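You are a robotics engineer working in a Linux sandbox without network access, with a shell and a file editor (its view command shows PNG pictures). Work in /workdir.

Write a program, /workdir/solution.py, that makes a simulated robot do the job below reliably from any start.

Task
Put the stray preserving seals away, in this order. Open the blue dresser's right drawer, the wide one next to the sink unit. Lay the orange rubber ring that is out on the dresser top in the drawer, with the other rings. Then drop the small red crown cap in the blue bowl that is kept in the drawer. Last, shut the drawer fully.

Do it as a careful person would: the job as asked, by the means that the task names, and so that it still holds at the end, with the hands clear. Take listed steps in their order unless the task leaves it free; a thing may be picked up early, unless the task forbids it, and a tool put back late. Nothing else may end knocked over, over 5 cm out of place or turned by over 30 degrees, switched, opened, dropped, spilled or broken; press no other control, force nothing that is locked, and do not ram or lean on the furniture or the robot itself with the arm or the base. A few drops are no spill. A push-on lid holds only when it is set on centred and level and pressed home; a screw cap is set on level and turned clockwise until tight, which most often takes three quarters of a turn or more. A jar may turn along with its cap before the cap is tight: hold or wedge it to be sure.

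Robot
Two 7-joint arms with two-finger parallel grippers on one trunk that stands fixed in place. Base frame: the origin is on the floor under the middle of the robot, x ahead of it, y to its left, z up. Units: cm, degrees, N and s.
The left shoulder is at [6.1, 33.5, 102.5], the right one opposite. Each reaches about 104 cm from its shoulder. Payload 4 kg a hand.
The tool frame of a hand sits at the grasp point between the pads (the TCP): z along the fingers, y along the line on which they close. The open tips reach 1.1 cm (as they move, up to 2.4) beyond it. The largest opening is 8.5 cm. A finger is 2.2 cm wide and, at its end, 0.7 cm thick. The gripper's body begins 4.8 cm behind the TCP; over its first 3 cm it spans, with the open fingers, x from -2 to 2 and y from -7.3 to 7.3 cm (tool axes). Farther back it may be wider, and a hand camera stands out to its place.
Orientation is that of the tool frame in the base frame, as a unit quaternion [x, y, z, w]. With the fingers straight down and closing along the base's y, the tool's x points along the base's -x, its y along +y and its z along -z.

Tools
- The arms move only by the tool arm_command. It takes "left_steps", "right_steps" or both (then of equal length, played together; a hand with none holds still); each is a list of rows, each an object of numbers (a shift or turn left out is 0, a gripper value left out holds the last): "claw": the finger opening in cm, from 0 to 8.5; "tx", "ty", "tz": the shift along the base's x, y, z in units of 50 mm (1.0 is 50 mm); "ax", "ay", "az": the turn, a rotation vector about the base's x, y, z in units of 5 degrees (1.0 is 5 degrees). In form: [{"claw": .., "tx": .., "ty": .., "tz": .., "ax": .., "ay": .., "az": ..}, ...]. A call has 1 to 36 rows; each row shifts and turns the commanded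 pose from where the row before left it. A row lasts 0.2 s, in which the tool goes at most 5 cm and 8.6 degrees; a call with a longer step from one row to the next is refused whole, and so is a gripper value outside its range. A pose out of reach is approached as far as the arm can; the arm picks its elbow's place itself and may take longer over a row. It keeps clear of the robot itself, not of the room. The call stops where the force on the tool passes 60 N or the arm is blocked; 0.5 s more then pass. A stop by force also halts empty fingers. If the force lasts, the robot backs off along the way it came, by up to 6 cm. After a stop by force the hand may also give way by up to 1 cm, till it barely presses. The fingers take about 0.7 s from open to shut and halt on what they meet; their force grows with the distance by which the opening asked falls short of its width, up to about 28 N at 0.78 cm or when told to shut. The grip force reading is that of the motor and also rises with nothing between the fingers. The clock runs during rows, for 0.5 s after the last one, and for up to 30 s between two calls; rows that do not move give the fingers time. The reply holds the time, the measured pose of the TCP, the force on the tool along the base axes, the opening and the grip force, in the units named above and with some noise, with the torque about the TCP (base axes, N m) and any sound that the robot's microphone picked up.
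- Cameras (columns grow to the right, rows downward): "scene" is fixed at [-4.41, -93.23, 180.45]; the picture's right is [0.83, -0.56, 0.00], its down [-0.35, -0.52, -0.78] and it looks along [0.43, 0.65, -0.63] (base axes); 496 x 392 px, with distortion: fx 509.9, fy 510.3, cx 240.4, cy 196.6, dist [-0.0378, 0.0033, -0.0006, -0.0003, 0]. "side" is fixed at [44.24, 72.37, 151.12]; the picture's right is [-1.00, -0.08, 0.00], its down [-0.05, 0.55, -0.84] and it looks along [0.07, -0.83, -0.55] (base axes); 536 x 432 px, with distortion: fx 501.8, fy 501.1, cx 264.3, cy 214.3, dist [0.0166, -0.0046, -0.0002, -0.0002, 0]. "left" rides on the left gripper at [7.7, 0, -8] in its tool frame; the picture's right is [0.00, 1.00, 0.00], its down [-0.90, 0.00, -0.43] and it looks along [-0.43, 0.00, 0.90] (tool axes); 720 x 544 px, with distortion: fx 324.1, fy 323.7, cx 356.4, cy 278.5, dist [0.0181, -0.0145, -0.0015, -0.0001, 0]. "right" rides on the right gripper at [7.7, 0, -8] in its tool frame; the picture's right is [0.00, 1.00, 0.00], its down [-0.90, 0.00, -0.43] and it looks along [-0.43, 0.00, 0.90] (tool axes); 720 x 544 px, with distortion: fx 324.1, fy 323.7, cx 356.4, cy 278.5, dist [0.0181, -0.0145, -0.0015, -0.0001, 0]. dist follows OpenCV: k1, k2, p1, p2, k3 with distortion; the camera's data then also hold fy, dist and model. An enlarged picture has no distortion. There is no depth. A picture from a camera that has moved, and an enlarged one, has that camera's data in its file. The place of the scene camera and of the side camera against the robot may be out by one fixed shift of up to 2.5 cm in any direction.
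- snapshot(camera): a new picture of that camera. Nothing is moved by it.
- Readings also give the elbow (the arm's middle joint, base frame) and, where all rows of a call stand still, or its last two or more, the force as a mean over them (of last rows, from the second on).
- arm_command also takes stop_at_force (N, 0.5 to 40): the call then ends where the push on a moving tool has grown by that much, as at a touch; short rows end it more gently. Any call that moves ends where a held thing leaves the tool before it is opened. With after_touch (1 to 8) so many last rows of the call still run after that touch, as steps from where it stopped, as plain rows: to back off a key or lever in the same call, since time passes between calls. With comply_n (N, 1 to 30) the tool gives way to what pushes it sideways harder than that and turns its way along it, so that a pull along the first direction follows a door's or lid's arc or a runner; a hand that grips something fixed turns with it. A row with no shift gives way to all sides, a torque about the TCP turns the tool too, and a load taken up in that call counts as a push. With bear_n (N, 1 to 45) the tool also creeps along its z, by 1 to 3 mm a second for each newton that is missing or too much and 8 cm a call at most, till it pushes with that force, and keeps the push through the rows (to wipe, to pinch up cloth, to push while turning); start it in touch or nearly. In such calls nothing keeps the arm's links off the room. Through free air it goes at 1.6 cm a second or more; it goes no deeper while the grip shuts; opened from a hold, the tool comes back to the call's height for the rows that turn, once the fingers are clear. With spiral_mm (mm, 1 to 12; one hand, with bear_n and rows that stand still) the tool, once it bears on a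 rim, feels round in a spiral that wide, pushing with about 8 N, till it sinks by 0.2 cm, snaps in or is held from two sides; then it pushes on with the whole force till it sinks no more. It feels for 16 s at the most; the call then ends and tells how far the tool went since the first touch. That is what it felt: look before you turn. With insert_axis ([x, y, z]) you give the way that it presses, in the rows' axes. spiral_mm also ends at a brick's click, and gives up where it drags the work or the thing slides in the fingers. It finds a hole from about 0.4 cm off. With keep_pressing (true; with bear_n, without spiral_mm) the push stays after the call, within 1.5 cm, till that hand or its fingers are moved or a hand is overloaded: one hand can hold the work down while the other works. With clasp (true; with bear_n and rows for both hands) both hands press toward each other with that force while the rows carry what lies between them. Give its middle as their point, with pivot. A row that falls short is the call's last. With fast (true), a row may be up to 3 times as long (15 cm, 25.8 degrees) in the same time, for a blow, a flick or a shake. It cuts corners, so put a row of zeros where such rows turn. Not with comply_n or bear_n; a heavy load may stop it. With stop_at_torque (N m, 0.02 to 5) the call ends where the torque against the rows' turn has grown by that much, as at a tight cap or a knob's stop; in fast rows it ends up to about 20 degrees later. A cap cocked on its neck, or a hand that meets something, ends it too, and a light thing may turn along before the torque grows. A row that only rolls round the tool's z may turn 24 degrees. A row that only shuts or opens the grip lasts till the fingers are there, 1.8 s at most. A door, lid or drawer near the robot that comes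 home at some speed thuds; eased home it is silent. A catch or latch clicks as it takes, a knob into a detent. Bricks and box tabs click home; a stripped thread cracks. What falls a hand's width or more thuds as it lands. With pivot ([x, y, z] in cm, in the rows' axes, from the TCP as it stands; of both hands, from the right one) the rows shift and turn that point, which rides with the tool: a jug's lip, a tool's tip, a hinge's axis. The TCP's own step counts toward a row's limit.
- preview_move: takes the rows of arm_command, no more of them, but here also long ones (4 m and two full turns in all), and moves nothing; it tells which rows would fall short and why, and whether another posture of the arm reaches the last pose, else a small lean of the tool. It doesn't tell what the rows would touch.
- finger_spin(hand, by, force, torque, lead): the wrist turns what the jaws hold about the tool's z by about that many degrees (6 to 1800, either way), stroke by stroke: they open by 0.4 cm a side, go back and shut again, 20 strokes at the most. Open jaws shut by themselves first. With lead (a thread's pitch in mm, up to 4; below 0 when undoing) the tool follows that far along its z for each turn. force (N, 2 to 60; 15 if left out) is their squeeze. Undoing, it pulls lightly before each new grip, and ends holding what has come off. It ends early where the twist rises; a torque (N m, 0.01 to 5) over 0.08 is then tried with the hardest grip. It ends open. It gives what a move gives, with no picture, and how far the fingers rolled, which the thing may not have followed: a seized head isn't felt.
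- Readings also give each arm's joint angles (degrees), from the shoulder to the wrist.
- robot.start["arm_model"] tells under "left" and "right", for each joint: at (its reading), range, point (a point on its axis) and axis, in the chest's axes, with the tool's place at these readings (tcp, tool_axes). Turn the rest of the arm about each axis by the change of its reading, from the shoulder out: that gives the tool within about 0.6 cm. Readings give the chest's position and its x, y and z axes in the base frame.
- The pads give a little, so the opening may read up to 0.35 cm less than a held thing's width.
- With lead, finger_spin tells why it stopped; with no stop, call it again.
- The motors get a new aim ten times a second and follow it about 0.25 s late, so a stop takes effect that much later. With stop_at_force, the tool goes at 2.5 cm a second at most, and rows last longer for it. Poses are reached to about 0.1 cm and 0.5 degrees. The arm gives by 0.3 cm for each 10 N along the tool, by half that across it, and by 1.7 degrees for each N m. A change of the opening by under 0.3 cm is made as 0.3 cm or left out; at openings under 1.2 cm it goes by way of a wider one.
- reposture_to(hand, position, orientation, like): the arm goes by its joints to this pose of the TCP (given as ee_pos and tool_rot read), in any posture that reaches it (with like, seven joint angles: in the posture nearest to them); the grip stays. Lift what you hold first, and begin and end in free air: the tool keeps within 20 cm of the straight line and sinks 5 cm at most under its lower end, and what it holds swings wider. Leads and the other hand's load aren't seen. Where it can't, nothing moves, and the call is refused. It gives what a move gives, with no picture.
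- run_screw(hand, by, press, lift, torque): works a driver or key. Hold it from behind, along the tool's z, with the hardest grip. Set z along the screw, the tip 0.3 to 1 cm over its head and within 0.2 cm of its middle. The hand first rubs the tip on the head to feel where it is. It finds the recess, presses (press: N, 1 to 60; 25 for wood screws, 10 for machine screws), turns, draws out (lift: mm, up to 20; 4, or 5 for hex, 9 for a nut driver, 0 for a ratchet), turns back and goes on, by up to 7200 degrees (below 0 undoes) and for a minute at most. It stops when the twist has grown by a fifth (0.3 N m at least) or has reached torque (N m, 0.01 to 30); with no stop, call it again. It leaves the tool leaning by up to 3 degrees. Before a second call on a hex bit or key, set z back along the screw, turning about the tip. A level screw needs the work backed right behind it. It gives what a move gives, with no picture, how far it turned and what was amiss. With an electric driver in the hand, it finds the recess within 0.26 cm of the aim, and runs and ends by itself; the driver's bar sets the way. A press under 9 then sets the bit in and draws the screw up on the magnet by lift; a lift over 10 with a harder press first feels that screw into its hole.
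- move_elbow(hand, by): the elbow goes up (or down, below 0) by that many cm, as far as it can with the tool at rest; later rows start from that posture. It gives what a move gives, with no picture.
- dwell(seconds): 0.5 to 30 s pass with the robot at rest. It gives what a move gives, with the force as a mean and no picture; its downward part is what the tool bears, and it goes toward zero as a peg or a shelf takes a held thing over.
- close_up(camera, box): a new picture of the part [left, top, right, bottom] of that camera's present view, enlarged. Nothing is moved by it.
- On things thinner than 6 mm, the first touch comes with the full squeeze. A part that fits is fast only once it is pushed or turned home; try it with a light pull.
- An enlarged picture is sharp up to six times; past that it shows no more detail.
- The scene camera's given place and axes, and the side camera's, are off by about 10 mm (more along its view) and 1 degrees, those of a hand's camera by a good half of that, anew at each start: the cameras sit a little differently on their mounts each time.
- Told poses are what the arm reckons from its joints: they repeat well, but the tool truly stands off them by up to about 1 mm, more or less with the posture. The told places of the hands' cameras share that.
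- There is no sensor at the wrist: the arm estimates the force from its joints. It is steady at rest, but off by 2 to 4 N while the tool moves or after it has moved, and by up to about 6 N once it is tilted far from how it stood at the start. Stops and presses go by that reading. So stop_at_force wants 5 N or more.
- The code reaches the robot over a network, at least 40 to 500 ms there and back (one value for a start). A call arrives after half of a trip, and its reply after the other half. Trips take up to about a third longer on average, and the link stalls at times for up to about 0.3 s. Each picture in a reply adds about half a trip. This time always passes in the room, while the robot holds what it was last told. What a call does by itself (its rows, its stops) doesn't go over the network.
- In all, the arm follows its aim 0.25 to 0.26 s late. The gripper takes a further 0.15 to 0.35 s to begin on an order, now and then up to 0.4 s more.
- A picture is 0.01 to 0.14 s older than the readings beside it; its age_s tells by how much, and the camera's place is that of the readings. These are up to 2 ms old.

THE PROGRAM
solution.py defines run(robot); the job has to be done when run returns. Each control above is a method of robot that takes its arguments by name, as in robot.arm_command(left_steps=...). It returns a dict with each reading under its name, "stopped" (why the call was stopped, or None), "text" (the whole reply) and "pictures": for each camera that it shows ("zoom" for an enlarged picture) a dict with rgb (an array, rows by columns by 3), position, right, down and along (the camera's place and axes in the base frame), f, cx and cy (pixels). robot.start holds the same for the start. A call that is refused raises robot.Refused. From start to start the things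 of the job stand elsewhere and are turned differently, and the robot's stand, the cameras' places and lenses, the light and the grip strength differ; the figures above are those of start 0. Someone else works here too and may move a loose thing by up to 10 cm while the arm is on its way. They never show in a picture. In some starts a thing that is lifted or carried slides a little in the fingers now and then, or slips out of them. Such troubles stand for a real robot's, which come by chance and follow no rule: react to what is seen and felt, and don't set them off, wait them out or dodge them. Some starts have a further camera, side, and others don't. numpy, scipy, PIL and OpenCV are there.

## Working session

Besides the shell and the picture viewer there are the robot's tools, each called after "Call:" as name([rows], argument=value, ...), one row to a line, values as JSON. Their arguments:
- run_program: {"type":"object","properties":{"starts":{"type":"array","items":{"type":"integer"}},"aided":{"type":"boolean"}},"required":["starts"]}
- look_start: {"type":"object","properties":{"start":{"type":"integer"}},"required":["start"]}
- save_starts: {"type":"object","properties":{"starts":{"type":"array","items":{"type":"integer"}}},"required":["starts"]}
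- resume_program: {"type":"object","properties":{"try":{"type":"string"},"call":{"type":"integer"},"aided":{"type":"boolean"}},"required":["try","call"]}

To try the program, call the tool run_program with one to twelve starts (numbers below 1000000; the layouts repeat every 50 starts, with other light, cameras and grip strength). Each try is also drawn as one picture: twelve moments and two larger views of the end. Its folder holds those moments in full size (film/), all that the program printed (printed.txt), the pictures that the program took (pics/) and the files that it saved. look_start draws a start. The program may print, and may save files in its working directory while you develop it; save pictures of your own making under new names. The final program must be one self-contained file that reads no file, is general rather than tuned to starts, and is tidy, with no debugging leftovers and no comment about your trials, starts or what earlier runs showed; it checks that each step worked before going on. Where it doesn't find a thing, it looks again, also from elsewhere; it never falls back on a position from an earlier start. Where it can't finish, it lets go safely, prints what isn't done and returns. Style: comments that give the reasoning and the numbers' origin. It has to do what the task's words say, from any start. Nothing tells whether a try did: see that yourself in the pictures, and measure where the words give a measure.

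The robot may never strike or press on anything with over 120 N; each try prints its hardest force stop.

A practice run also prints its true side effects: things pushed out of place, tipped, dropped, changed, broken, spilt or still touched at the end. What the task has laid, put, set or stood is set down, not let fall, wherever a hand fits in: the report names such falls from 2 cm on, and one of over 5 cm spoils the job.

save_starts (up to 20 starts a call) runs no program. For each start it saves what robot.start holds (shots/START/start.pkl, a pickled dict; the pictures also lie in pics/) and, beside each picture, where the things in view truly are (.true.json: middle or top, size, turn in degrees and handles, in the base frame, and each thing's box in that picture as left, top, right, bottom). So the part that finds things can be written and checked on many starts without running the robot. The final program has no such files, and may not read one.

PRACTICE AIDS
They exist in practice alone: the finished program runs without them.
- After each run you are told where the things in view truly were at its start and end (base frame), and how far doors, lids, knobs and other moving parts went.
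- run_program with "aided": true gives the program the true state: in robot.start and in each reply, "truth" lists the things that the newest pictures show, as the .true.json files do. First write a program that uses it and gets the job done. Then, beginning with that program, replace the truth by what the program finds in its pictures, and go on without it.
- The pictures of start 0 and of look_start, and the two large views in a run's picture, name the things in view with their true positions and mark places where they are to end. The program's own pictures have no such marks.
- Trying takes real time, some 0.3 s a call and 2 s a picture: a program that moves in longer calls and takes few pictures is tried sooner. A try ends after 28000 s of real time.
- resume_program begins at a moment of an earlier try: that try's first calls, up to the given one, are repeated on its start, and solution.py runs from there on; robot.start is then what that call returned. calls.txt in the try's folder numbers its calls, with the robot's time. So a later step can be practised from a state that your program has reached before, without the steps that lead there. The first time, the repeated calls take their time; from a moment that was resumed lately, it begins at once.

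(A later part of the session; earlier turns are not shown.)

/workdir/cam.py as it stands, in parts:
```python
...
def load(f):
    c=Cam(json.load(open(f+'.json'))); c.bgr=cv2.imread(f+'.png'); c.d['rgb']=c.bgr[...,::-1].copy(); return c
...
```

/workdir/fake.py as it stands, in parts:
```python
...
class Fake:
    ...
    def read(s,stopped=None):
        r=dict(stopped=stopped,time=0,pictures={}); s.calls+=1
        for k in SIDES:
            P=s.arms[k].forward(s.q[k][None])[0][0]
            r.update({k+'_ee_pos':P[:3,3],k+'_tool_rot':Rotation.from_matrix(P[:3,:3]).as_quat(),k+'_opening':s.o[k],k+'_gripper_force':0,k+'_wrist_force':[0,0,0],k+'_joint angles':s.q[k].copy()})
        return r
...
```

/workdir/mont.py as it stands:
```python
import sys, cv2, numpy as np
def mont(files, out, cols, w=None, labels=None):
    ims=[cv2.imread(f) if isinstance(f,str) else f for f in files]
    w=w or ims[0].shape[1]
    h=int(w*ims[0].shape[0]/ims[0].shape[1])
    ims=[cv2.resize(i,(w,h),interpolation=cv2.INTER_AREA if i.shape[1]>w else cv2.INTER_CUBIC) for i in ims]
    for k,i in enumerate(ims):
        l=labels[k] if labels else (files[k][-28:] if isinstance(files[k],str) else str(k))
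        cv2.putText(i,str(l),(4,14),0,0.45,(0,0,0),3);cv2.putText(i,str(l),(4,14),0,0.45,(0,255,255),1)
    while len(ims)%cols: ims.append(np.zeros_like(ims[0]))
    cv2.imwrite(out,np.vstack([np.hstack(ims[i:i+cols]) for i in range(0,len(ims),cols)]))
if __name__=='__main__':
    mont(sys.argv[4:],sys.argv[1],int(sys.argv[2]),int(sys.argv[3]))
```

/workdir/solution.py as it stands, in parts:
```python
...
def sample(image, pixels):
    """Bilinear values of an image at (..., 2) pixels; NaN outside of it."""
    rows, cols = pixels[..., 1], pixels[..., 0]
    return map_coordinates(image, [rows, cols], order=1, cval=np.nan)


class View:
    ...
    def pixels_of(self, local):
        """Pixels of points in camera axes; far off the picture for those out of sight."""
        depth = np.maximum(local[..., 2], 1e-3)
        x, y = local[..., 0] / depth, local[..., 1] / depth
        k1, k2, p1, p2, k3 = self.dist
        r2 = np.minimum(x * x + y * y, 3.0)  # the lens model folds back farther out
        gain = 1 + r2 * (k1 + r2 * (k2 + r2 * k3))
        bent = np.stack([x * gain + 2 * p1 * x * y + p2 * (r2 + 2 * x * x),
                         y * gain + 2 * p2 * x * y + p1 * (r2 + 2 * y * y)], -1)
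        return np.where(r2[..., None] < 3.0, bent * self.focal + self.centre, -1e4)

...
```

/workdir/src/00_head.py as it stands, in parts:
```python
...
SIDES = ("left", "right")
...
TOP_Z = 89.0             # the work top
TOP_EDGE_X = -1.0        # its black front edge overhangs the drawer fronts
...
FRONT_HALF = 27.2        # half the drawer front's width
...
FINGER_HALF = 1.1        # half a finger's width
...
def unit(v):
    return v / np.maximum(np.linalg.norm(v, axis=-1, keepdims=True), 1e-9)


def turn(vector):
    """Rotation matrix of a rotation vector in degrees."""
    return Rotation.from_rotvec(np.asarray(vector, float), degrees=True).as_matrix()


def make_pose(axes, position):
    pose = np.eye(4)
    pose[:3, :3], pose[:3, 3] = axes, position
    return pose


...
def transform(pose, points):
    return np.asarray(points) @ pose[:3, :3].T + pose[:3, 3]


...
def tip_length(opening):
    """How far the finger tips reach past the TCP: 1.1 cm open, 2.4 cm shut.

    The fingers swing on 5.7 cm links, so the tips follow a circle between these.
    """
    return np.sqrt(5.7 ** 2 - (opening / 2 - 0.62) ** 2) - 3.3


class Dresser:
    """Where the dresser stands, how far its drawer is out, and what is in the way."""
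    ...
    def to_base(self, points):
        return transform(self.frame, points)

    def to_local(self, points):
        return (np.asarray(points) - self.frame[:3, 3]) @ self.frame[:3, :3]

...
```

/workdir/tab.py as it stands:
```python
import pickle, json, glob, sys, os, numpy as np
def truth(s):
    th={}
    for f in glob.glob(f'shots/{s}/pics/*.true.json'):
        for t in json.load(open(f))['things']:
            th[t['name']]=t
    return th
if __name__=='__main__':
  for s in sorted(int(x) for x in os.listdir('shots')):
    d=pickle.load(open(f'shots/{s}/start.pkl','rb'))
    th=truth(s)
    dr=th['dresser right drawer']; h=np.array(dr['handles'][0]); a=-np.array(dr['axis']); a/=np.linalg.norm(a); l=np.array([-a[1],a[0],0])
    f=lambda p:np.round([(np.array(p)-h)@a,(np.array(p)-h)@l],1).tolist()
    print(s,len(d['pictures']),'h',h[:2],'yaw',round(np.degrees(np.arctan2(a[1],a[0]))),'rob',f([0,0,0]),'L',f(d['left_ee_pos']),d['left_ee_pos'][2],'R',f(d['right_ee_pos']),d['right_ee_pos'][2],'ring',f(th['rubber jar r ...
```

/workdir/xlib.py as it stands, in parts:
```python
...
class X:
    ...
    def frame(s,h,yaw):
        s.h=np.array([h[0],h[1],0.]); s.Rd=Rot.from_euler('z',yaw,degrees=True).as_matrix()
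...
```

View /workdir/v/m1.png

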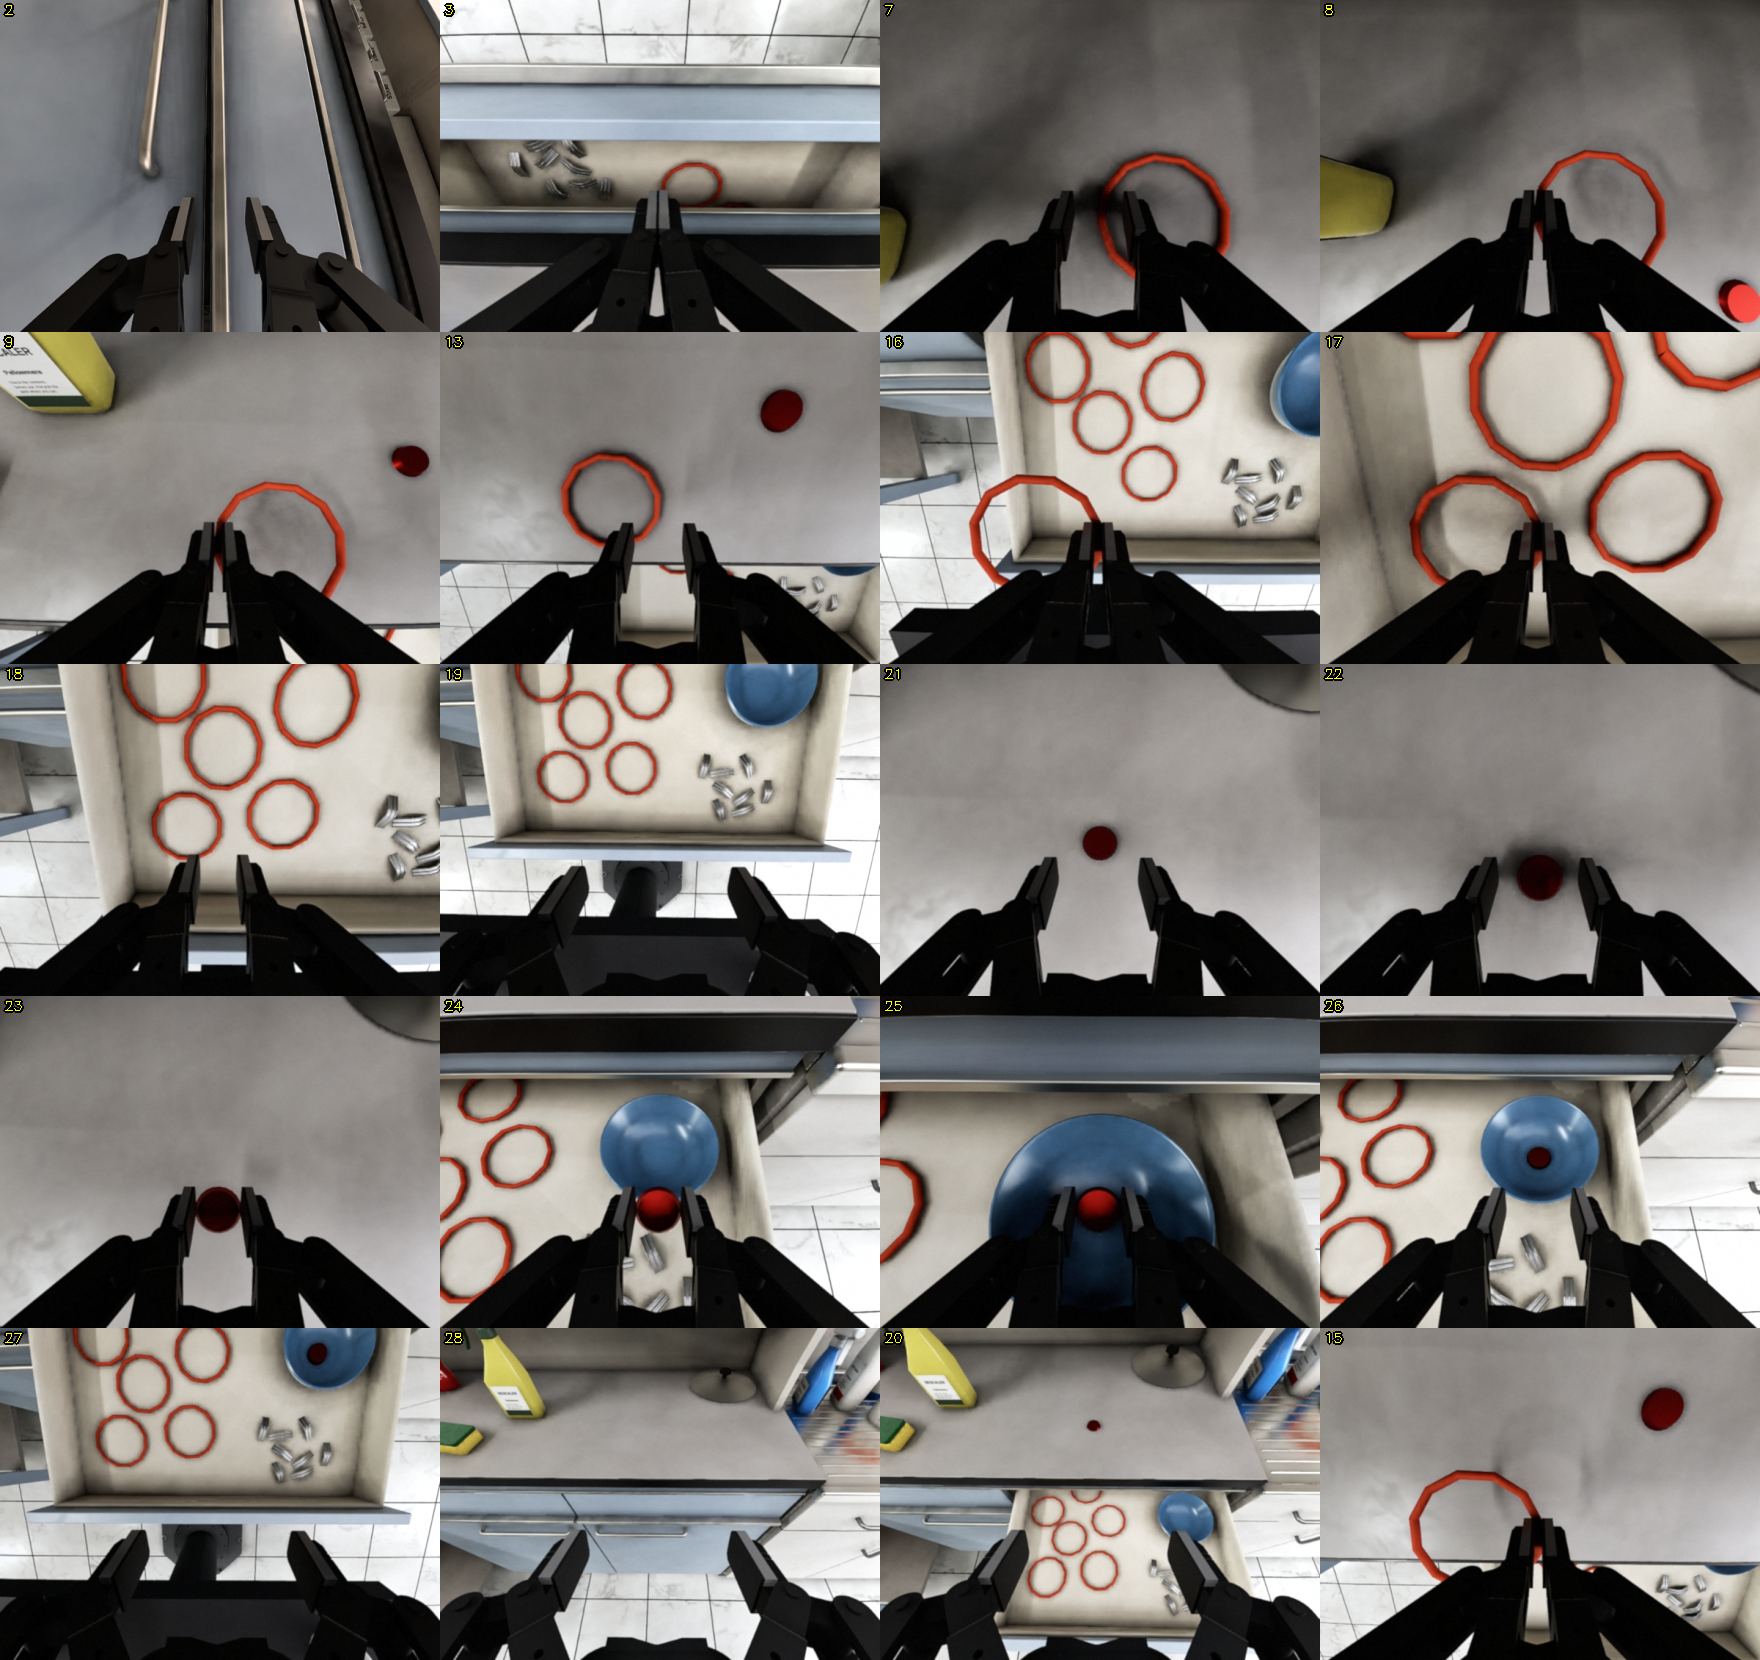

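```bash
cd /workdir; f=""; for s in 0 1 3 4 16 23 25 41 48 13; do f="$f shots/$s/pics/000_left.png shots/$s/pics/000_right.png"; done; python mont.py v/m1.png 4 440 $f; cat cal4.py
```

```text
exec(open('src/00_head.py').read()); exec(open('src/20_camera.py').read())
import pickle, os, json
from tab import truth
es=pickle.load(open('es.pkl','rb'))
def views():
    for (s,h),e in es.items():
        d=pickle.load(open(f'shots/{s}/start.pkl','rb')); dr=truth(s)['dresser right drawer']
        a=unit(-np.array(dr['axis'])); Rd=np.array([a,[-a[1],a[0],0],[0,0,1]]).T; o=np.array(dr['handles'][0])*[1,1,0]+1.5*a
        yield s,h,View(d['pictures'][h],e),o,Rd
V=list(views())
def ortho(f,A,B,world=False,sel=None):
    AA,BB=np.meshgrid(A,B); P=f(AA,BB); acc=[]
    for s,h,v,o,Rd in V:
        if sel and not sel(s,h,v,o,Rd): continue
        uv=v.project(P if world else P@Rd.T+o).astype(np.float32)
        im=cv2.remap(v.rgb,uv[...,0],uv[...,1],cv2.INTER_LINEAR,borderValue=(np.nan,)*3); acc.append(im)
    im=np.nan_to_num(np.nanpercentile(acc,60,axis=0) if 0 else np.nanmedian(acc,0)).astype(np.uint8)[...,::-1].copy()
    for i,a in enumerate(A):
        if abs(a/2-round(a/2))<1e-3: cv2.line(im,(i,0),(i,6),(0,255,255)); cv2.putText(im,str(round(a)),(i-8,16),0,.33,(0,255,255))
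    for i,a in enumerate(B):
        if abs(a/2-round(a/2))<1e-3: cv2.line(im,(0,i),(6,i),(0,255,255)); cv2.putText(im,str(round(a)),(8,i+3),0,.33,(0,255,255))
    return im
if __name__=='__main__':
    import warnings; warnings.simplefilter('ignore')
    R=lambda s,h,v,o,Rd:h=='right'; L=lambda s,h,v,o,Rd:h=='left'
    a=ortho(lambda l,z:np.stack([0*l,l,z],-1),np.arange(-34,-18,1/24),np.arange(94,64,-1/24),sel=R)
    b=ortho(lambda l,z:np.stack([0*l,l,z],-1),np.arange(20,36,1/24),np.arange(94,64,-1/24),sel=L)
    c=ortho(lambda l,u:np.stack([u,l,0*l+89],-1),np.arange(-34,-18,1/24),np.arange(20,-10,-1/24),sel=R)
    d=ortho(lambda y,x:np.stack([x,y,0*x+74],-1),np.arange(-54,-38,1/24),np.arange(34,4,-1/24),world=True,sel=lambda s,h,v,o,Rd:h=='right' and v.position[0]<28)
    cv2.imwrite('v/m1.png',np.hstack([a,b,c,d]))
```

View /workdir/v/m1.png

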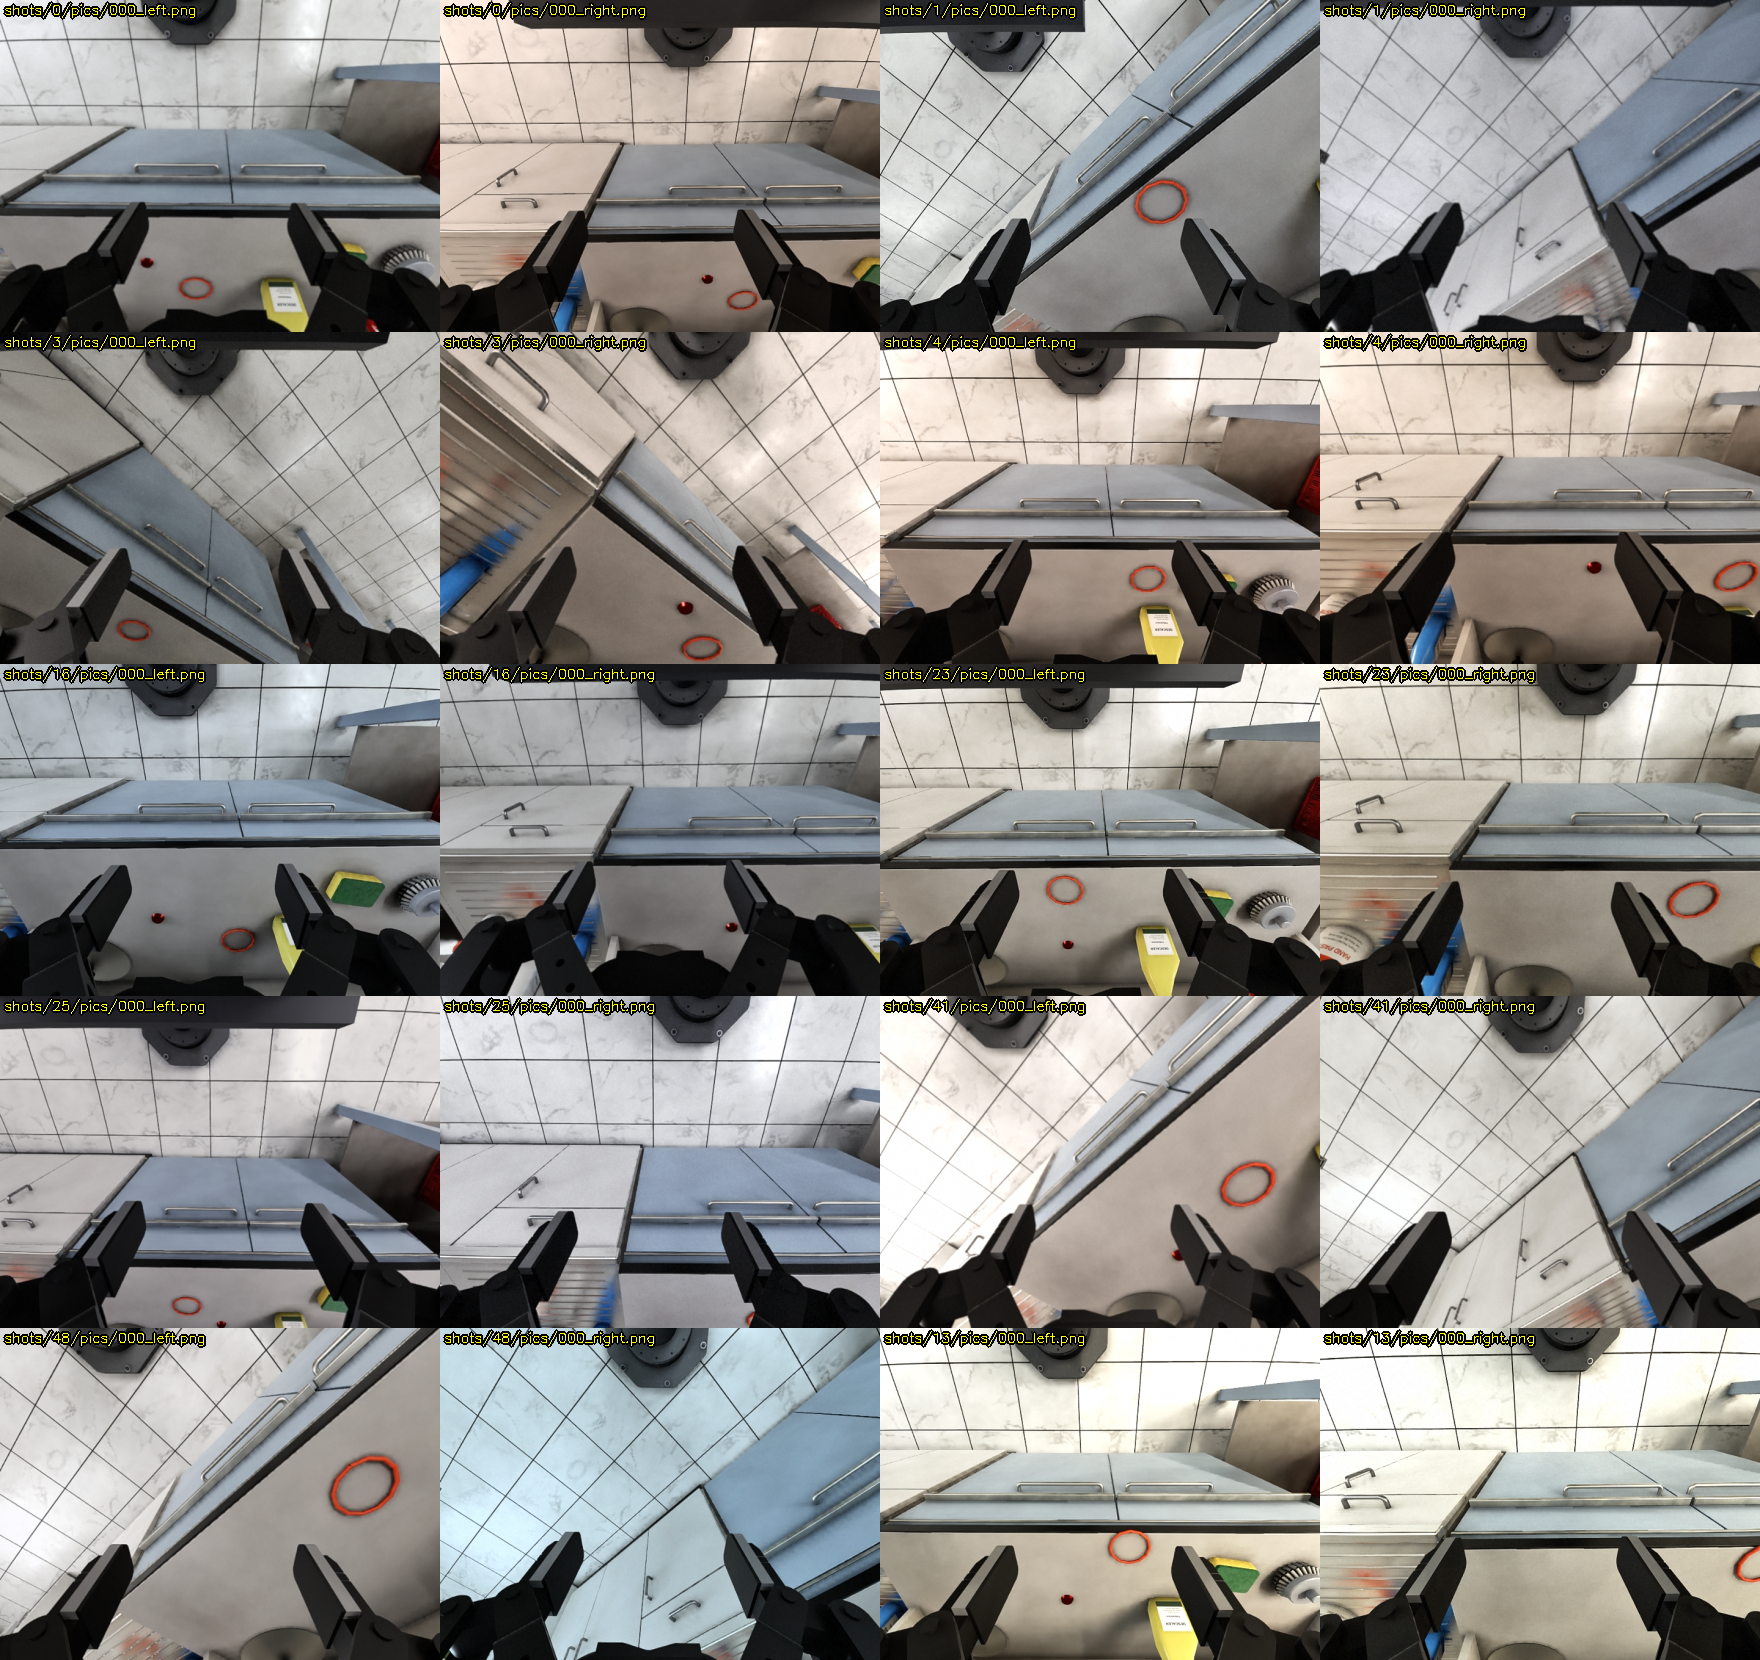

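```bash
cd /workdir; cat > src/20_camera.py <<'E'
# ----------------------------------------------------------------------------
# Pictures
# ----------------------------------------------------------------------------

def sample(image, pixels):
    """Bilinear values of an image at (..., 2) pixels; NaN outside of it."""
    rows, cols = pixels[..., 1], pixels[..., 0]
    return map_coordinates(image, [rows, cols], order=1, cval=np.nan)


def grid(xs, ys, z):
    """Points (len(xs), len(ys), 3) on a level plane."""
    return np.stack(np.broadcast_arrays(xs[:, None], ys[None], z), axis=-1)


class View:
    """One picture of a hand camera, with the camera's place in the base frame.

    `error` is the mount's error: a shift (cm) and a turn (degrees) in camera axes.
    """

    def __init__(self, picture, error=(0.0,) * 6):
        self.focal = np.array([picture["f"], picture.get("fy", picture["f"])])
        self.centre = np.array([picture["cx"], picture["cy"]])
        self.dist = np.array(picture.get("dist", np.zeros(5)), float)
        told_axes = np.array([picture[k] for k in ("right", "down", "along")]).T
        self.position = picture["position"] + told_axes @ error[:3]
        self.axes = told_axes @ turn(error[3:])
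        rgb = cv2.GaussianBlur(np.asarray(picture["rgb"], np.float32), (0, 0), 0.8)
        self.grey = rgb.mean(axis=2)
        # Logarithms make contrasts the same in dim and in bright light; the 12
        # keeps the grain of near-black pixels from counting as contrast.
        logs = np.log(rgb + 12)
        self.light = logs.mean(axis=2)
        # The brighter part of a picture is floor, work top or drawer lining, all
        # nearly white, so its colour is taken for the camera's colour cast.
        logs -= np.median(logs[self.light >= np.percentile(self.light, 60)], axis=0)
        self.red = logs[..., 0] - logs[..., 1]
        self.blue = logs[..., 2] - logs[..., 0]

    def pixels_of(self, local):
        """Pixels of points in camera axes; far off the picture for those out of sight."""
        depth = np.maximum(local[..., 2], 1e-3)
        x, y = local[..., 0] / depth, local[..., 1] / depth
        k1, k2, p1, p2, k3 = self.dist
        r2 = np.minimum(x * x + y * y, 3.0)  # the lens model folds back farther out
        gain = 1 + r2 * (k1 + r2 * (k2 + r2 * k3))
        bent = np.stack([x * gain + 2 * p1 * x * y + p2 * (r2 + 2 * x * x),
                         y * gain + 2 * p2 * x * y + p1 * (r2 + 2 * y * y)], -1)
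        return np.where(r2[..., None] < 3.0, bent * self.focal + self.centre, -1e4)

    def project(self, points):
        return self.pixels_of((points - self.position) @ self.axes)

    def blank_hand(self, pose, opening):
        """Set the pixels that show the camera's own hand to NaN: nothing is known there."""
        rows, cols = np.indices(self.grey.shape)
        plane = (np.dstack([cols, rows]) - self.centre) / self.focal
        rays = np.dstack([plane, np.ones_like(rows)]) @ self.axes.T @ pose[:3, :3]
        eye = (self.position - pose[:3, 3]) @ pose[:3, :3]
        # Each ray is tested where it crosses the fingers' two flanks and their middle.
        for x in (FINGER_HALF + 0.1, 0, -FINGER_HALF - 0.1):
            crossing = eye + rays * (x - eye[0]) / np.minimum(rays[..., :1], -1e-6)
            out = np.abs(crossing[..., 1]) - opening / 2
            back = tip_length(opening) - crossing[..., 2]
            # The outline: a 1 cm finger, then from 3 cm back the links, spreading both ways.
            spread = np.maximum(back - 3, 0)
            finger = (back > -0.15) & (out > -0.1 - 0.6 * spread) & (out < 1.2 + 0.3 * back + 2 * spread)
            for image in (self.grey, self.light, self.red, self.blue):
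                image[finger | (back > 7)] = np.nan
        return self


def edge_points(edges):
    """Points on model edges, each given as (start, end, way to its brighter side, count).

    Each point comes with two neighbours: one along the edge and one on that side.
    """
    return np.array([[point, point + 0.05 * unit(np.subtract(end, start)),
                      point + 0.05 * np.array(brighter)]
                     for start, end, brighter, count in edges
                     for point in np.linspace(start, end, count)])


def edge_normals(pixels):
    """Unit normals toward the brighter side, for the pixels of `edge_points`."""
    along = unit(pixels[:, 1] - pixels[:, 0])
    normal = np.c_[-along[:, 1], along[:, 0]]
    return normal * np.sign(np.sum(normal * (pixels[:, 2] - pixels[:, 0]), 1, keepdims=True))


def nearest_edges(grey, pixels, reach):
    """Find, for model edge points, the picture's edge within `reach` pixels across each.

    Returns the edge's pixels, and normals that are zero where no edge was found.
    """
    middle, normal = pixels[:, 0], edge_normals(pixels)
    steps = np.arange(-reach - 1, reach + 1.1, 0.5)
    profile = sample(grey, middle[:, None] + steps[:, None] * normal[:, None])
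    rise = np.nan_to_num(profile[:, 4:] - profile[:, :-4], nan=0.0)  # over 2 pixels
    best = rise.argmax(axis=1)
    inner = np.clip(best, 1, rise.shape[1] - 2)
    before, peak, after = (rise[np.arange(len(rise)), inner + k] for k in (-1, 0, 1))
    between = 0.5 * (before - after) / np.minimum(before - 2 * peak + after, -1e-6)
    offset = steps[inner + 2] + 0.5 * np.clip(between, -1, 1)
    found = (best == inner) & (peak > 3)  # the grain is 1 to 2 grey levels
    return middle + offset[:, None] * normal, normal * found[:, None]


def fit_edges(views, pixels_for, guess, spread):
    """The numbers near `guess` at which `pixels_for(view, numbers)` lie on edges."""
    def misses(numbers, edges):
        across = [np.sum((pixels_for(view, numbers)[:, 0] - pixels) * normals, axis=1)
                  for view, (pixels, normals) in zip(views, edges)]
        return np.concatenate(across + [(numbers - guess) / spread])

    numbers = guess
    for reach in (6, 4, 3):
        edges = [nearest_edges(view.grey, pixels_for(view, numbers), reach) for view in views]
        numbers = least_squares(misses, numbers, loss="soft_l1", args=(edges,)).x
    return numbers


def mount_error(picture, pose, opening):
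    """Measure how a hand camera truly sits, from the open finger pads in its picture.

    Its told place is off by up to 1.5 cm, more than the play around the ring's wall.
    """
    view, tip = View(picture), tip_length(opening)
    edges = []
    for s in (-1, 1):
        # The pad's dark inner face (its near edge is bevelled by 1.3 mm), and the
        # rear end of its grey flank, 3.75 cm behind the tip.
        y, flank = s * opening / 2, s * (opening / 2 + 0.13)
        edges += [([FINGER_HALF, flank, -2.2], [FINGER_HALF, flank, 0.4], [1, 0, 0], 12),
                  ([-FINGER_HALF, y, -2.2], [-FINGER_HALF, y, 0.4], [-1, 0, 0], 12),
                  ([-0.5, y, tip], [0.5, y, tip], [0, 0, 1], 10),
                  ([FINGER_HALF, y + 0.25 * s, tip - 3.75],
                   [FINGER_HALF, y + 0.55 * s, tip - 3.75], [0, 0, 1], 4)]
    points = (transform(pose, edge_points(edges)) - view.position) @ view.axes
    shifts = np.array(list(itertools.product(np.arange(-2, 2.01, 0.125), repeat=3)))
    pixels = view.pixels_of(points[None, :, 0] - shifts[:, None])
    across = 2.5 * edge_normals(view.pixels_of(points))
    contrast = sample(view.light, pixels + across) - sample(view.light, pixels - across)
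    best = shifts[np.nan_to_num(np.clip(contrast, -0.4, 0.4)).mean(axis=1).argmax()]
    return fit_edges([view], lambda v, e: v.pixels_of((points - e[:3]) @ turn(e[3:])),
                     np.r_[best, 0, 0, 0], 0.5)


E
cat > t1.py <<'E'
exec(open('src/00_head.py').read()); exec(open('src/20_camera.py').read())
import pickle, time
from mont import mont
np.set_printoptions(precision=2,suppress=True,linewidth=150)
es=pickle.load(open('es.pkl','rb')); out={}
t=time.time()
for (s,h),e0 in es.items():
    d=pickle.load(open(f'shots/{s}/start.pkl','rb'))
    pose=make_pose(Rotation.from_quat(d[h+'_tool_rot']).as_matrix(),d[h+'_ee_pos'])
    out[s,h]=mount_error(d['pictures'][h],pose,d[h+'_opening'])
D=np.array([out[k]-es[k] for k in es]); print(time.time()-t,D.mean(0),D.std(0),np.abs(D).max(0), np.abs(np.array(list(out.values()))).max(0))
pickle.dump(out,open('es2.pkl','wb'))
ims=[]
for n in (1,5,16,24,3,21):
    r=pickle.load(open(f'runs/008_start0/view{n:02d}.pkl','rb')); v=View(r['picture'],out[0,r['side']]).blank_hand(r['pose'],r['opening'])
    im=r['picture']['rgb'][...,::-1].copy(); m=np.isnan(v.grey); im[m]=im[m]//2+np.array([0,90,0],np.uint8); ims.append(im)
mont(ims,'v/m1.png',3,560)
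E
python t1.py
```

```text
37.376668214797974 [ 0.01  0.09  0.07 -0.07 -0.03  0.03] [0.08 0.08 0.19 0.06 0.19 0.21] [0.75 0.88 1.67 0.34 1.95 2.17] [0.94 0.99 2.13 0.92 0.63 0.84]
```

View /workdir/v/m1.png

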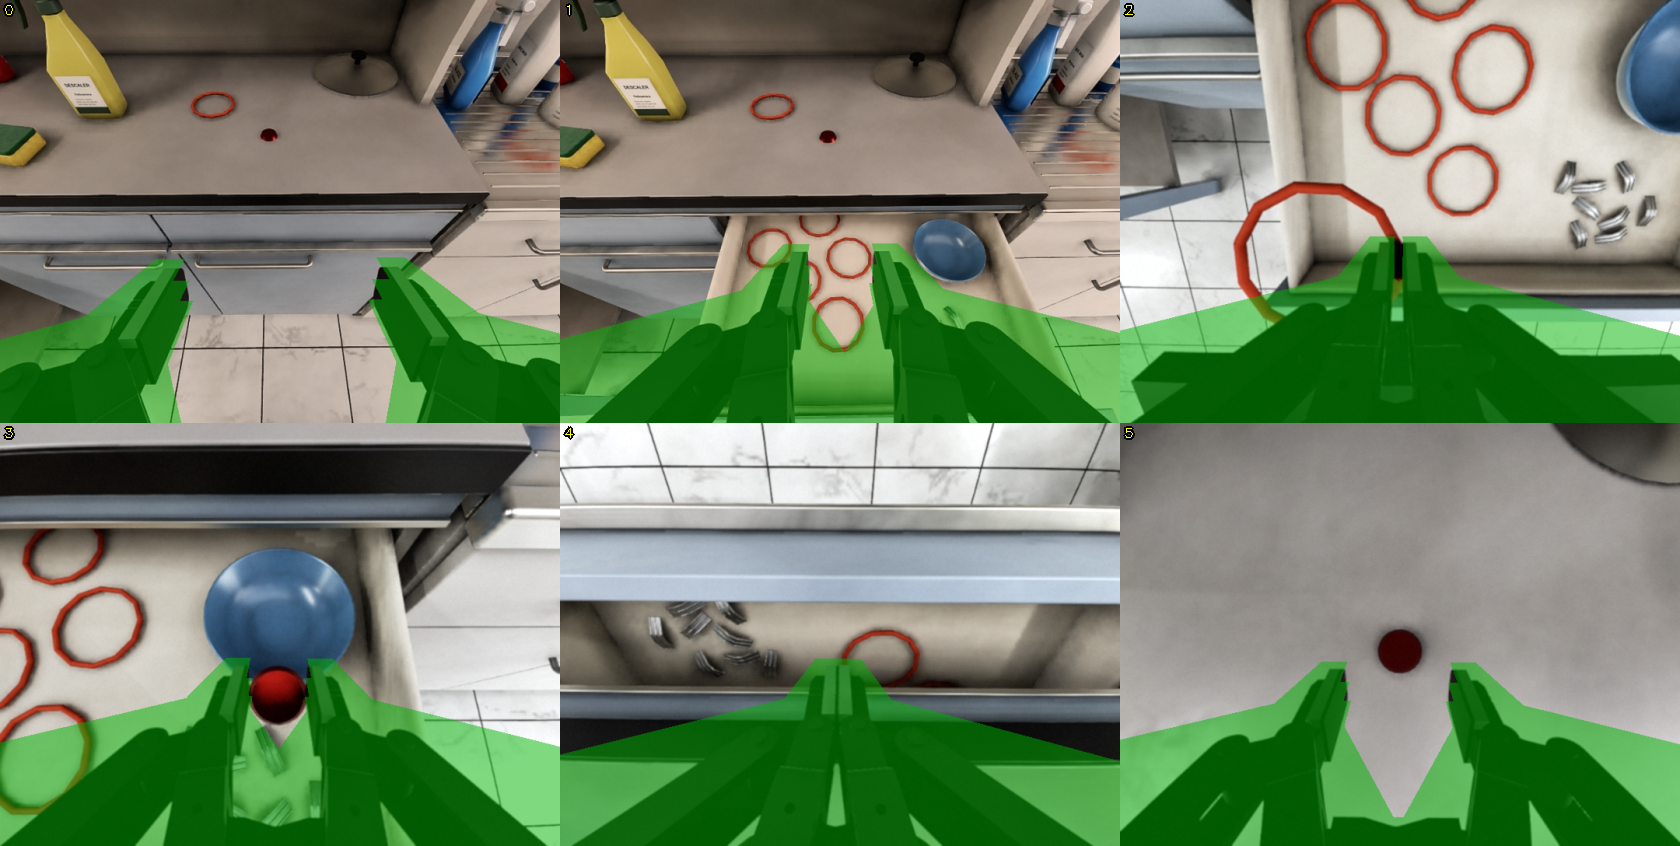

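```bash
cd /workdir; python - <<'E'
s=open('src/20_camera.py').read()
a=s.index("        # Each ray is tested where"); b=s.index("        return self\n")
s=s[:a]+'''        hand, half = np.zeros(rows.shape, bool), opening / 2
        # Each ray is tested against the hand's outline at several planes across the fingers.
        for x in np.linspace(-1, 1, 9) * (FINGER_HALF + 0.15):
            crossing = eye + rays * (x - eye[0]) / np.minimum(rays[..., :1], -1e-6)
            out, back = np.abs(crossing[..., 1]), tip_length(opening) - crossing[..., 2]
            outer = np.interp(back, (0, 3.3, 6), (half + 1.1, half + 2.3, 7.8))
            hand |= (back > -0.15) & (out < outer) & ((out > half - 0.15) | (back > 6.5))
        for image in (self.grey, self.light, self.red, self.blue):
            image[hand] = np.nan
'''+s[b:]
open('src/20_camera.py','w').write(s)
E
cat > t2.py <<'E'
exec(open('src/00_head.py').read()); exec(open('src/20_camera.py').read())
import pickle, time
from mont import mont
np.set_printoptions(precision=2,suppress=True,linewidth=150)
es=pickle.load(open('es.pkl','rb')); out=pickle.load(open('es2.pkl','rb'))
for k in es:
    if np.abs(out[k]-es[k]).max()>.3: print(k,es[k],out[k])
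ims=[]
for n in (1,5,16,24,3,21):
    r=pickle.load(open(f'runs/008_start0/view{n:02d}.pkl','rb')); v=View(r['picture'],out[0,r['side']]).blank_hand(r['pose'],r['opening'])
    im=r['picture']['rgb'][...,::-1].copy(); m=np.isnan(v.grey); im[m]=im[m]//2+np.array([0,90,0],np.uint8); ims.append(im)
mont(ims,'v/m1.png',3,480)
E
python t2.py
```

```text
(21, 'right') [-1.07  0.76 -1.17  0.25  1.87 -0.53] [-0.32  0.54 -2.13  0.12 -0.08 -0.31]
(41, 'right') [ 0.53 -0.66  0.15  0.22  0.31 -2.04] [ 0.12  0.22  1.82 -0.12 -0.12  0.13]
```

View /workdir/v/m1.png

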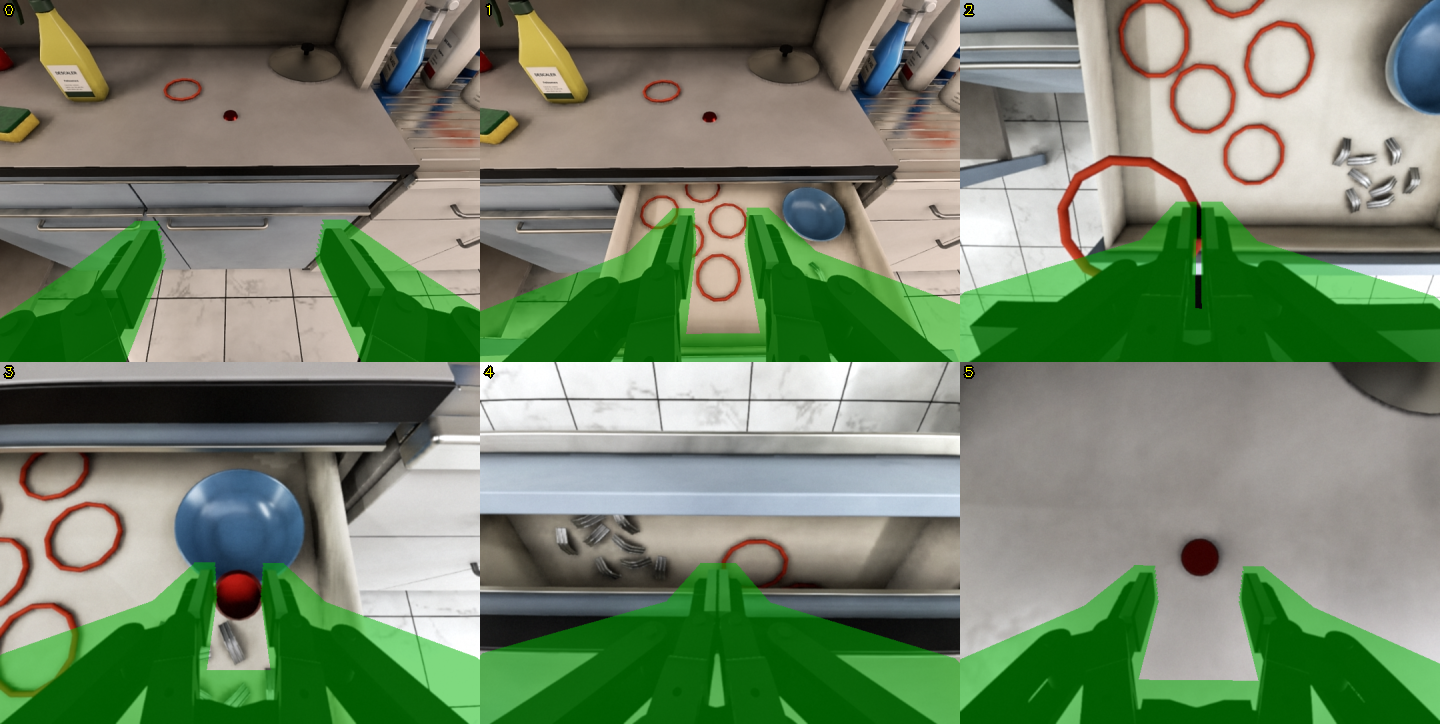

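```bash
cd /workdir; python - <<'E'
s=open('src/20_camera.py').read()
s=s.replace('''    shifts = np.array(list(itertools.product(np.arange(-2, 2.01, 0.125), repeat=3)))
''','''    across_view, along_view = np.arange(-1.75, 1.8, 0.125), np.arange(-3, 3.1, 0.15)
    shifts = np.array(list(itertools.product(across_view, across_view, along_view)))
''').replace("Its told place is off by up to 1.5 cm, more","Its told place can be off by 2 cm, more")
open('src/20_camera.py','w').write(s)
E
cat > src/25_find.py <<'E'
# ----------------------------------------------------------------------------
# Finding things
# ----------------------------------------------------------------------------

def seen(view, image, dresser, points):
    """An image's values at points given in dresser coordinates."""
    return sample(image, view.project(dresser.to_base(points)))


def evidence(contrast, most, axis=-1):
    """Sum of contrasts, each counting for 1 at the most; unseen places count for nothing."""
    return np.nansum(np.clip(contrast / most, -1, 1), axis=axis)


def find_dresser(views):
    """The dresser, with its drawer shut, in pictures from above its front; or None.

    The top's black edge over a blue front gives its distance and yaw. Where the blue
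    ends at the white sink unit, and the gap between the drawers, give the rest.
    """
    distances, ys = np.arange(30, 110, 0.4), np.arange(-90, 91, 4.0)
    best = (0, 0, 0)
    for yaw in np.arange(-75, 76, 1.0):
        trial, score = Dresser(0, 0, yaw), 0
        for view in views:
            # Two heights in the band keep the floor's thin joints from passing for it.
            top, upper, lower = (seen(view, view.light, trial, grid(distances + x, ys, z))
                                 for x, z in ((0, TOP_Z), (TOP_EDGE_X, 88.4), (TOP_EDGE_X, 87)))
            front, floor = (seen(view, view.blue, trial, grid(distances + x, ys, z))
                            for x, z in ((0, 25), (-12, 0)))
            band = np.minimum((top - np.maximum(upper, lower)) / 0.6, (front - floor) / 0.1)
            score = score + evidence(np.maximum(band, 0), 1)
        best = max(best, (score.max(), yaw, distances[score.argmax()]))
    length, yaw, distance = best
    trial, ys, score = Dresser(0, 0, yaw), np.arange(-90, 90, 0.2), 0
    for view in views:
        def on_front(image, y, heights):
            return np.stack([seen(view, image, trial, grid(np.array([distance]), ys + y, z))[0]
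                             for z in heights], axis=-1)

        heights = np.arange(74.5, 82)
        beside = np.minimum(*(on_front(view.light, FRONT_HALF + y, heights) for y in (-0.8, 1.3)))
        score = score + evidence(beside - on_front(view.light, FRONT_HALF + 0.25, heights), 0.3)
        heights = np.arange(15, 61, 6)
        score = score + evidence(on_front(view.blue, -FRONT_HALF + 2, heights)
                                 - on_front(view.blue, -FRONT_HALF - 5, heights), 0.15)
    rough = np.r_[trial.to_base([distance, ys[score.argmax()], 0])[:2], yaw]
    print('ROUGH', np.round([length, score.max(), score[np.abs(ys - ys[score.argmax()]) > 4].max()], 1), end=' ')
    if length < 10 or score.max() < 6:
        return None
    return Dresser(*fit_dresser(views, rough))


def fit_dresser(views, guess):
    """Refine the dresser's place on the top's edge and the gap between the drawers."""
    edges = edge_points([
        ([TOP_EDGE_X, -26, TOP_Z], [TOP_EDGE_X, 70, TOP_Z], [1, 0, 0], 49),
        ([0, FRONT_HALF, 74.5], [0, FRONT_HALF, 81.5], [0, -1, 0], 8),
        ([0, FRONT_HALF + 0.5, 74.5], [0, FRONT_HALF + 0.5, 81.5], [0, 1, 0], 8)])
    return fit_edges(views, lambda view, place: view.project(Dresser(*place).to_base(edges)), guess, 1.0)


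E
cat > t3.py <<'E'
for f in('00_head','20_camera','25_find'): exec(open(f'src/{f}.py').read())
import pickle, time, sys, os
from tab import truth
np.set_printoptions(precision=2,suppress=True,linewidth=150)
E=[]
for s in (map(int,sys.argv[1:]) if sys.argv[1:] else sorted(int(x) for x in os.listdir('shots'))):
    d=pickle.load(open(f'shots/{s}/start.pkl','rb')); t=time.time(); V=[]
    for h in SIDES:
        pose=make_pose(Rotation.from_quat(d[h+'_tool_rot']).as_matrix(),d[h+'_ee_pos'])
        V.append(View(d['pictures'][h],mount_error(d['pictures'][h],pose,d[h+'_opening'])).blank_hand(pose,d[h+'_opening']))
    D=find_dresser(V)
    dr=truth(s)['dresser right drawer']; a=unit(-np.array(dr['axis'])); o=np.array(dr['handles'][0])+1.5*a
    T=Dresser(o[0],o[1],np.degrees(np.arctan2(a[1],a[0])))
    if D is None: print(s,'none'); continue
    e=np.r_[T.to_local(D.frame[:3,3])[:2],D.place[2]-T.place[2]]; E.append(e); print(s,e,'%.1fs'%(time.time()-t))
print(np.mean(E,0),np.std(E,0),np.abs(E).max(0))
E
OMP_NUM_THREADS=1 python t3.py
```

```text
ROUGH [30.  22.8 15.9] 0 [ 0.08  0.06 -0.06] 2.2s
ROUGH [20.9 21.4  9.5] 1 [ 0.22 -0.05 -0.14] 2.1s
ROUGH [24. 32. 16.] 2 [ 0.37 -0.09  0.23] 1.8s
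ROUGH [24.9 23.  15.8] 3 [ 0.19 -0.02 -0.05] 1.9s
ROUGH [32.8 26.5 15.9] 4 [ 0.14 -0.1  -0.06] 1.9s
ROUGH [25.  31.4 15.9] 5 [0.28 0.04 0.05] 2.0s
ROUGH [25.  31.9 14.6] 6 [ 0.31 -0.06 -0.01] 1.9s
ROUGH [23.  29.2 16. ] 7 [ 0.2   0.28 -0.15] 1.9s
ROUGH [24.8 23.4 15.9] 8 [ 0.07 -0.09 -0.35] 1.9s
ROUGH [29.  23.9 16.2] 9 [ 0.2  -0.2  -0.11] 2.0s
ROUGH [27.  29.8 15.7] 10 [ 0.17 -0.    0.19] 2.4s
ROUGH [25.7 26.  15.8] 11 [-0.   -0.07 -0.31] 2.0s
ROUGH [25.1 32.  15.9] 12 [ 0.32 -0.04  0.07] 1.9s
ROUGH [27.  29.  15.8] 13 [0.37 0.02 0.08] 2.0s
ROUGH [24.4 25.7 16.2] 14 [ 0.26 -0.09 -0.2 ] 1.9s
ROUGH [24.7 31.9 15.7] 15 [0.19 0.09 0.13] 1.8s
ROUGH [37.  30.7 15.7] 16 [ 0.17 -0.03 -0.06] 2.0s
ROUGH [27.  24.5 14.7] 17 [-0.08 -0.05  0.01] 2.0s
ROUGH [24.1 30.5 16.1] 18 [ 0.28  0.16 -0.01] 2.0s
ROUGH [27.  31.9 15.4] 19 [ 0.17 -0.01  0.16] 2.1s
ROUGH [29.4 16.7  9.6] 20 [ 0.17 -0.07 -0.02] 2.0s
ROUGH [28.  23.7 15.8] 21 [ 0.05 -0.09 -0.03] 2.1s
ROUGH [29.  31.  15.8] 22 [-0.15  0.03 -0.11] 2.2s
ROUGH [34.3 21.6 13. ] 23 [ 0.11 -0.03  0.03] 1.7s
ROUGH [27.  30.8 15.8] 24 [ 0.33 -0.    0.07] 1.8s
ROUGH [21. 31. 15.] 25 [ 0.19  0.24 -0.13] 2.1s
ROUGH [22.5 23.7 16. ] 26 [ 0.23 -0.02 -0.04] 1.9s
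ROUGH [25.2 26.4 15.5] 27 [ 0.31  0.05 -0.03] 1.8s
ROUGH [30.  26.1 15.7] 28 [ 0.1  -0.18 -0.07] 1.8s
ROUGH [26.  26.5 15.8] 29 [ 0.35  0.22 -0.08] 1.9s
ROUGH [27.1 30.4 15.8] 30 [ 0.18 -0.06 -0.08] 2.0s
ROUGH [27.  31.1 16.1] 31 [ 0.22  0.11 -0.1 ] 1.9s
ROUGH [26.  31.1 13.1] 32 [ 0.2   0.04 -0.09] 1.8s
ROUGH [26. 23. 16.] 33 [ 0.1  -0.11 -0.05] 2.0s
ROUGH [24.6 19.3  8.3] 34 [ 0.28 -0.02 -0.07] 1.9s
ROUGH [27.8 18.5  7.4] 35 [ 0.12 -0.03  0.03] 1.9s
ROUGH [23.8 22.8 16. ] 36 [0.06 0.11 0.1 ] 1.9s
ROUGH [25.  27.1 15.9] 37 [0.28 0.03 0.14] 1.8s
ROUGH [25.  27.5 16. ] 38 [ 0.32 -0.11  0.1 ] 2.0s
ROUGH [28.  30.  15.8] 39 [ 0.25 -0.06  0.11] 2.0s
ROUGH [24.  29.2 15.9] 40 [0.11 0.13 0.08] 2.0s
ROUGH [14.9 21.9 11.6] 41 [ 0.25 -0.02 -0.15] 1.9s
ROUGH [16.2 19.6 13.4] 42 [0.19 0.   0.18] 1.8s
ROUGH [13.7 22.2  4.7] 43 [ 0.1  -0.17 -0.37] 1.8s
ROUGH [25.1 30.6 15.8] 44 [ 0.12  0.12 -0.06] 2.5s
ROUGH [29.  25.3 15.8] 45 [ 0.18 -0.21  0.08] 2.7s
ROUGH [25. 31. 16.] 46 [ 0.15  0.06 -0.05] 2.8s
ROUGH [27.3 26.7 15.9] 47 [ 0.24 -0.05 -0.09] 2.6s
ROUGH [12.9 21.9  9.9] 48 [0.13 0.07 0.08] 2.2s
ROUGH [29.  28.6 16.2] 49 [ 0.47  0.04 -0.01] 2.5s
ROUGH [32.  30.8 15.8] 50 [ 0.2   0.03 -0.05] 2.6s
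ROUGH [ 8.7 13.7  8.6] 51 none
ROUGH [18.7 21.9 15.7] 53 [ 0.26  0.05 -0.2 ] 2.6s
[ 0.19 -0.   -0.03] [0.11 0.1  0.13] [0.47 0.28 0.37]
```

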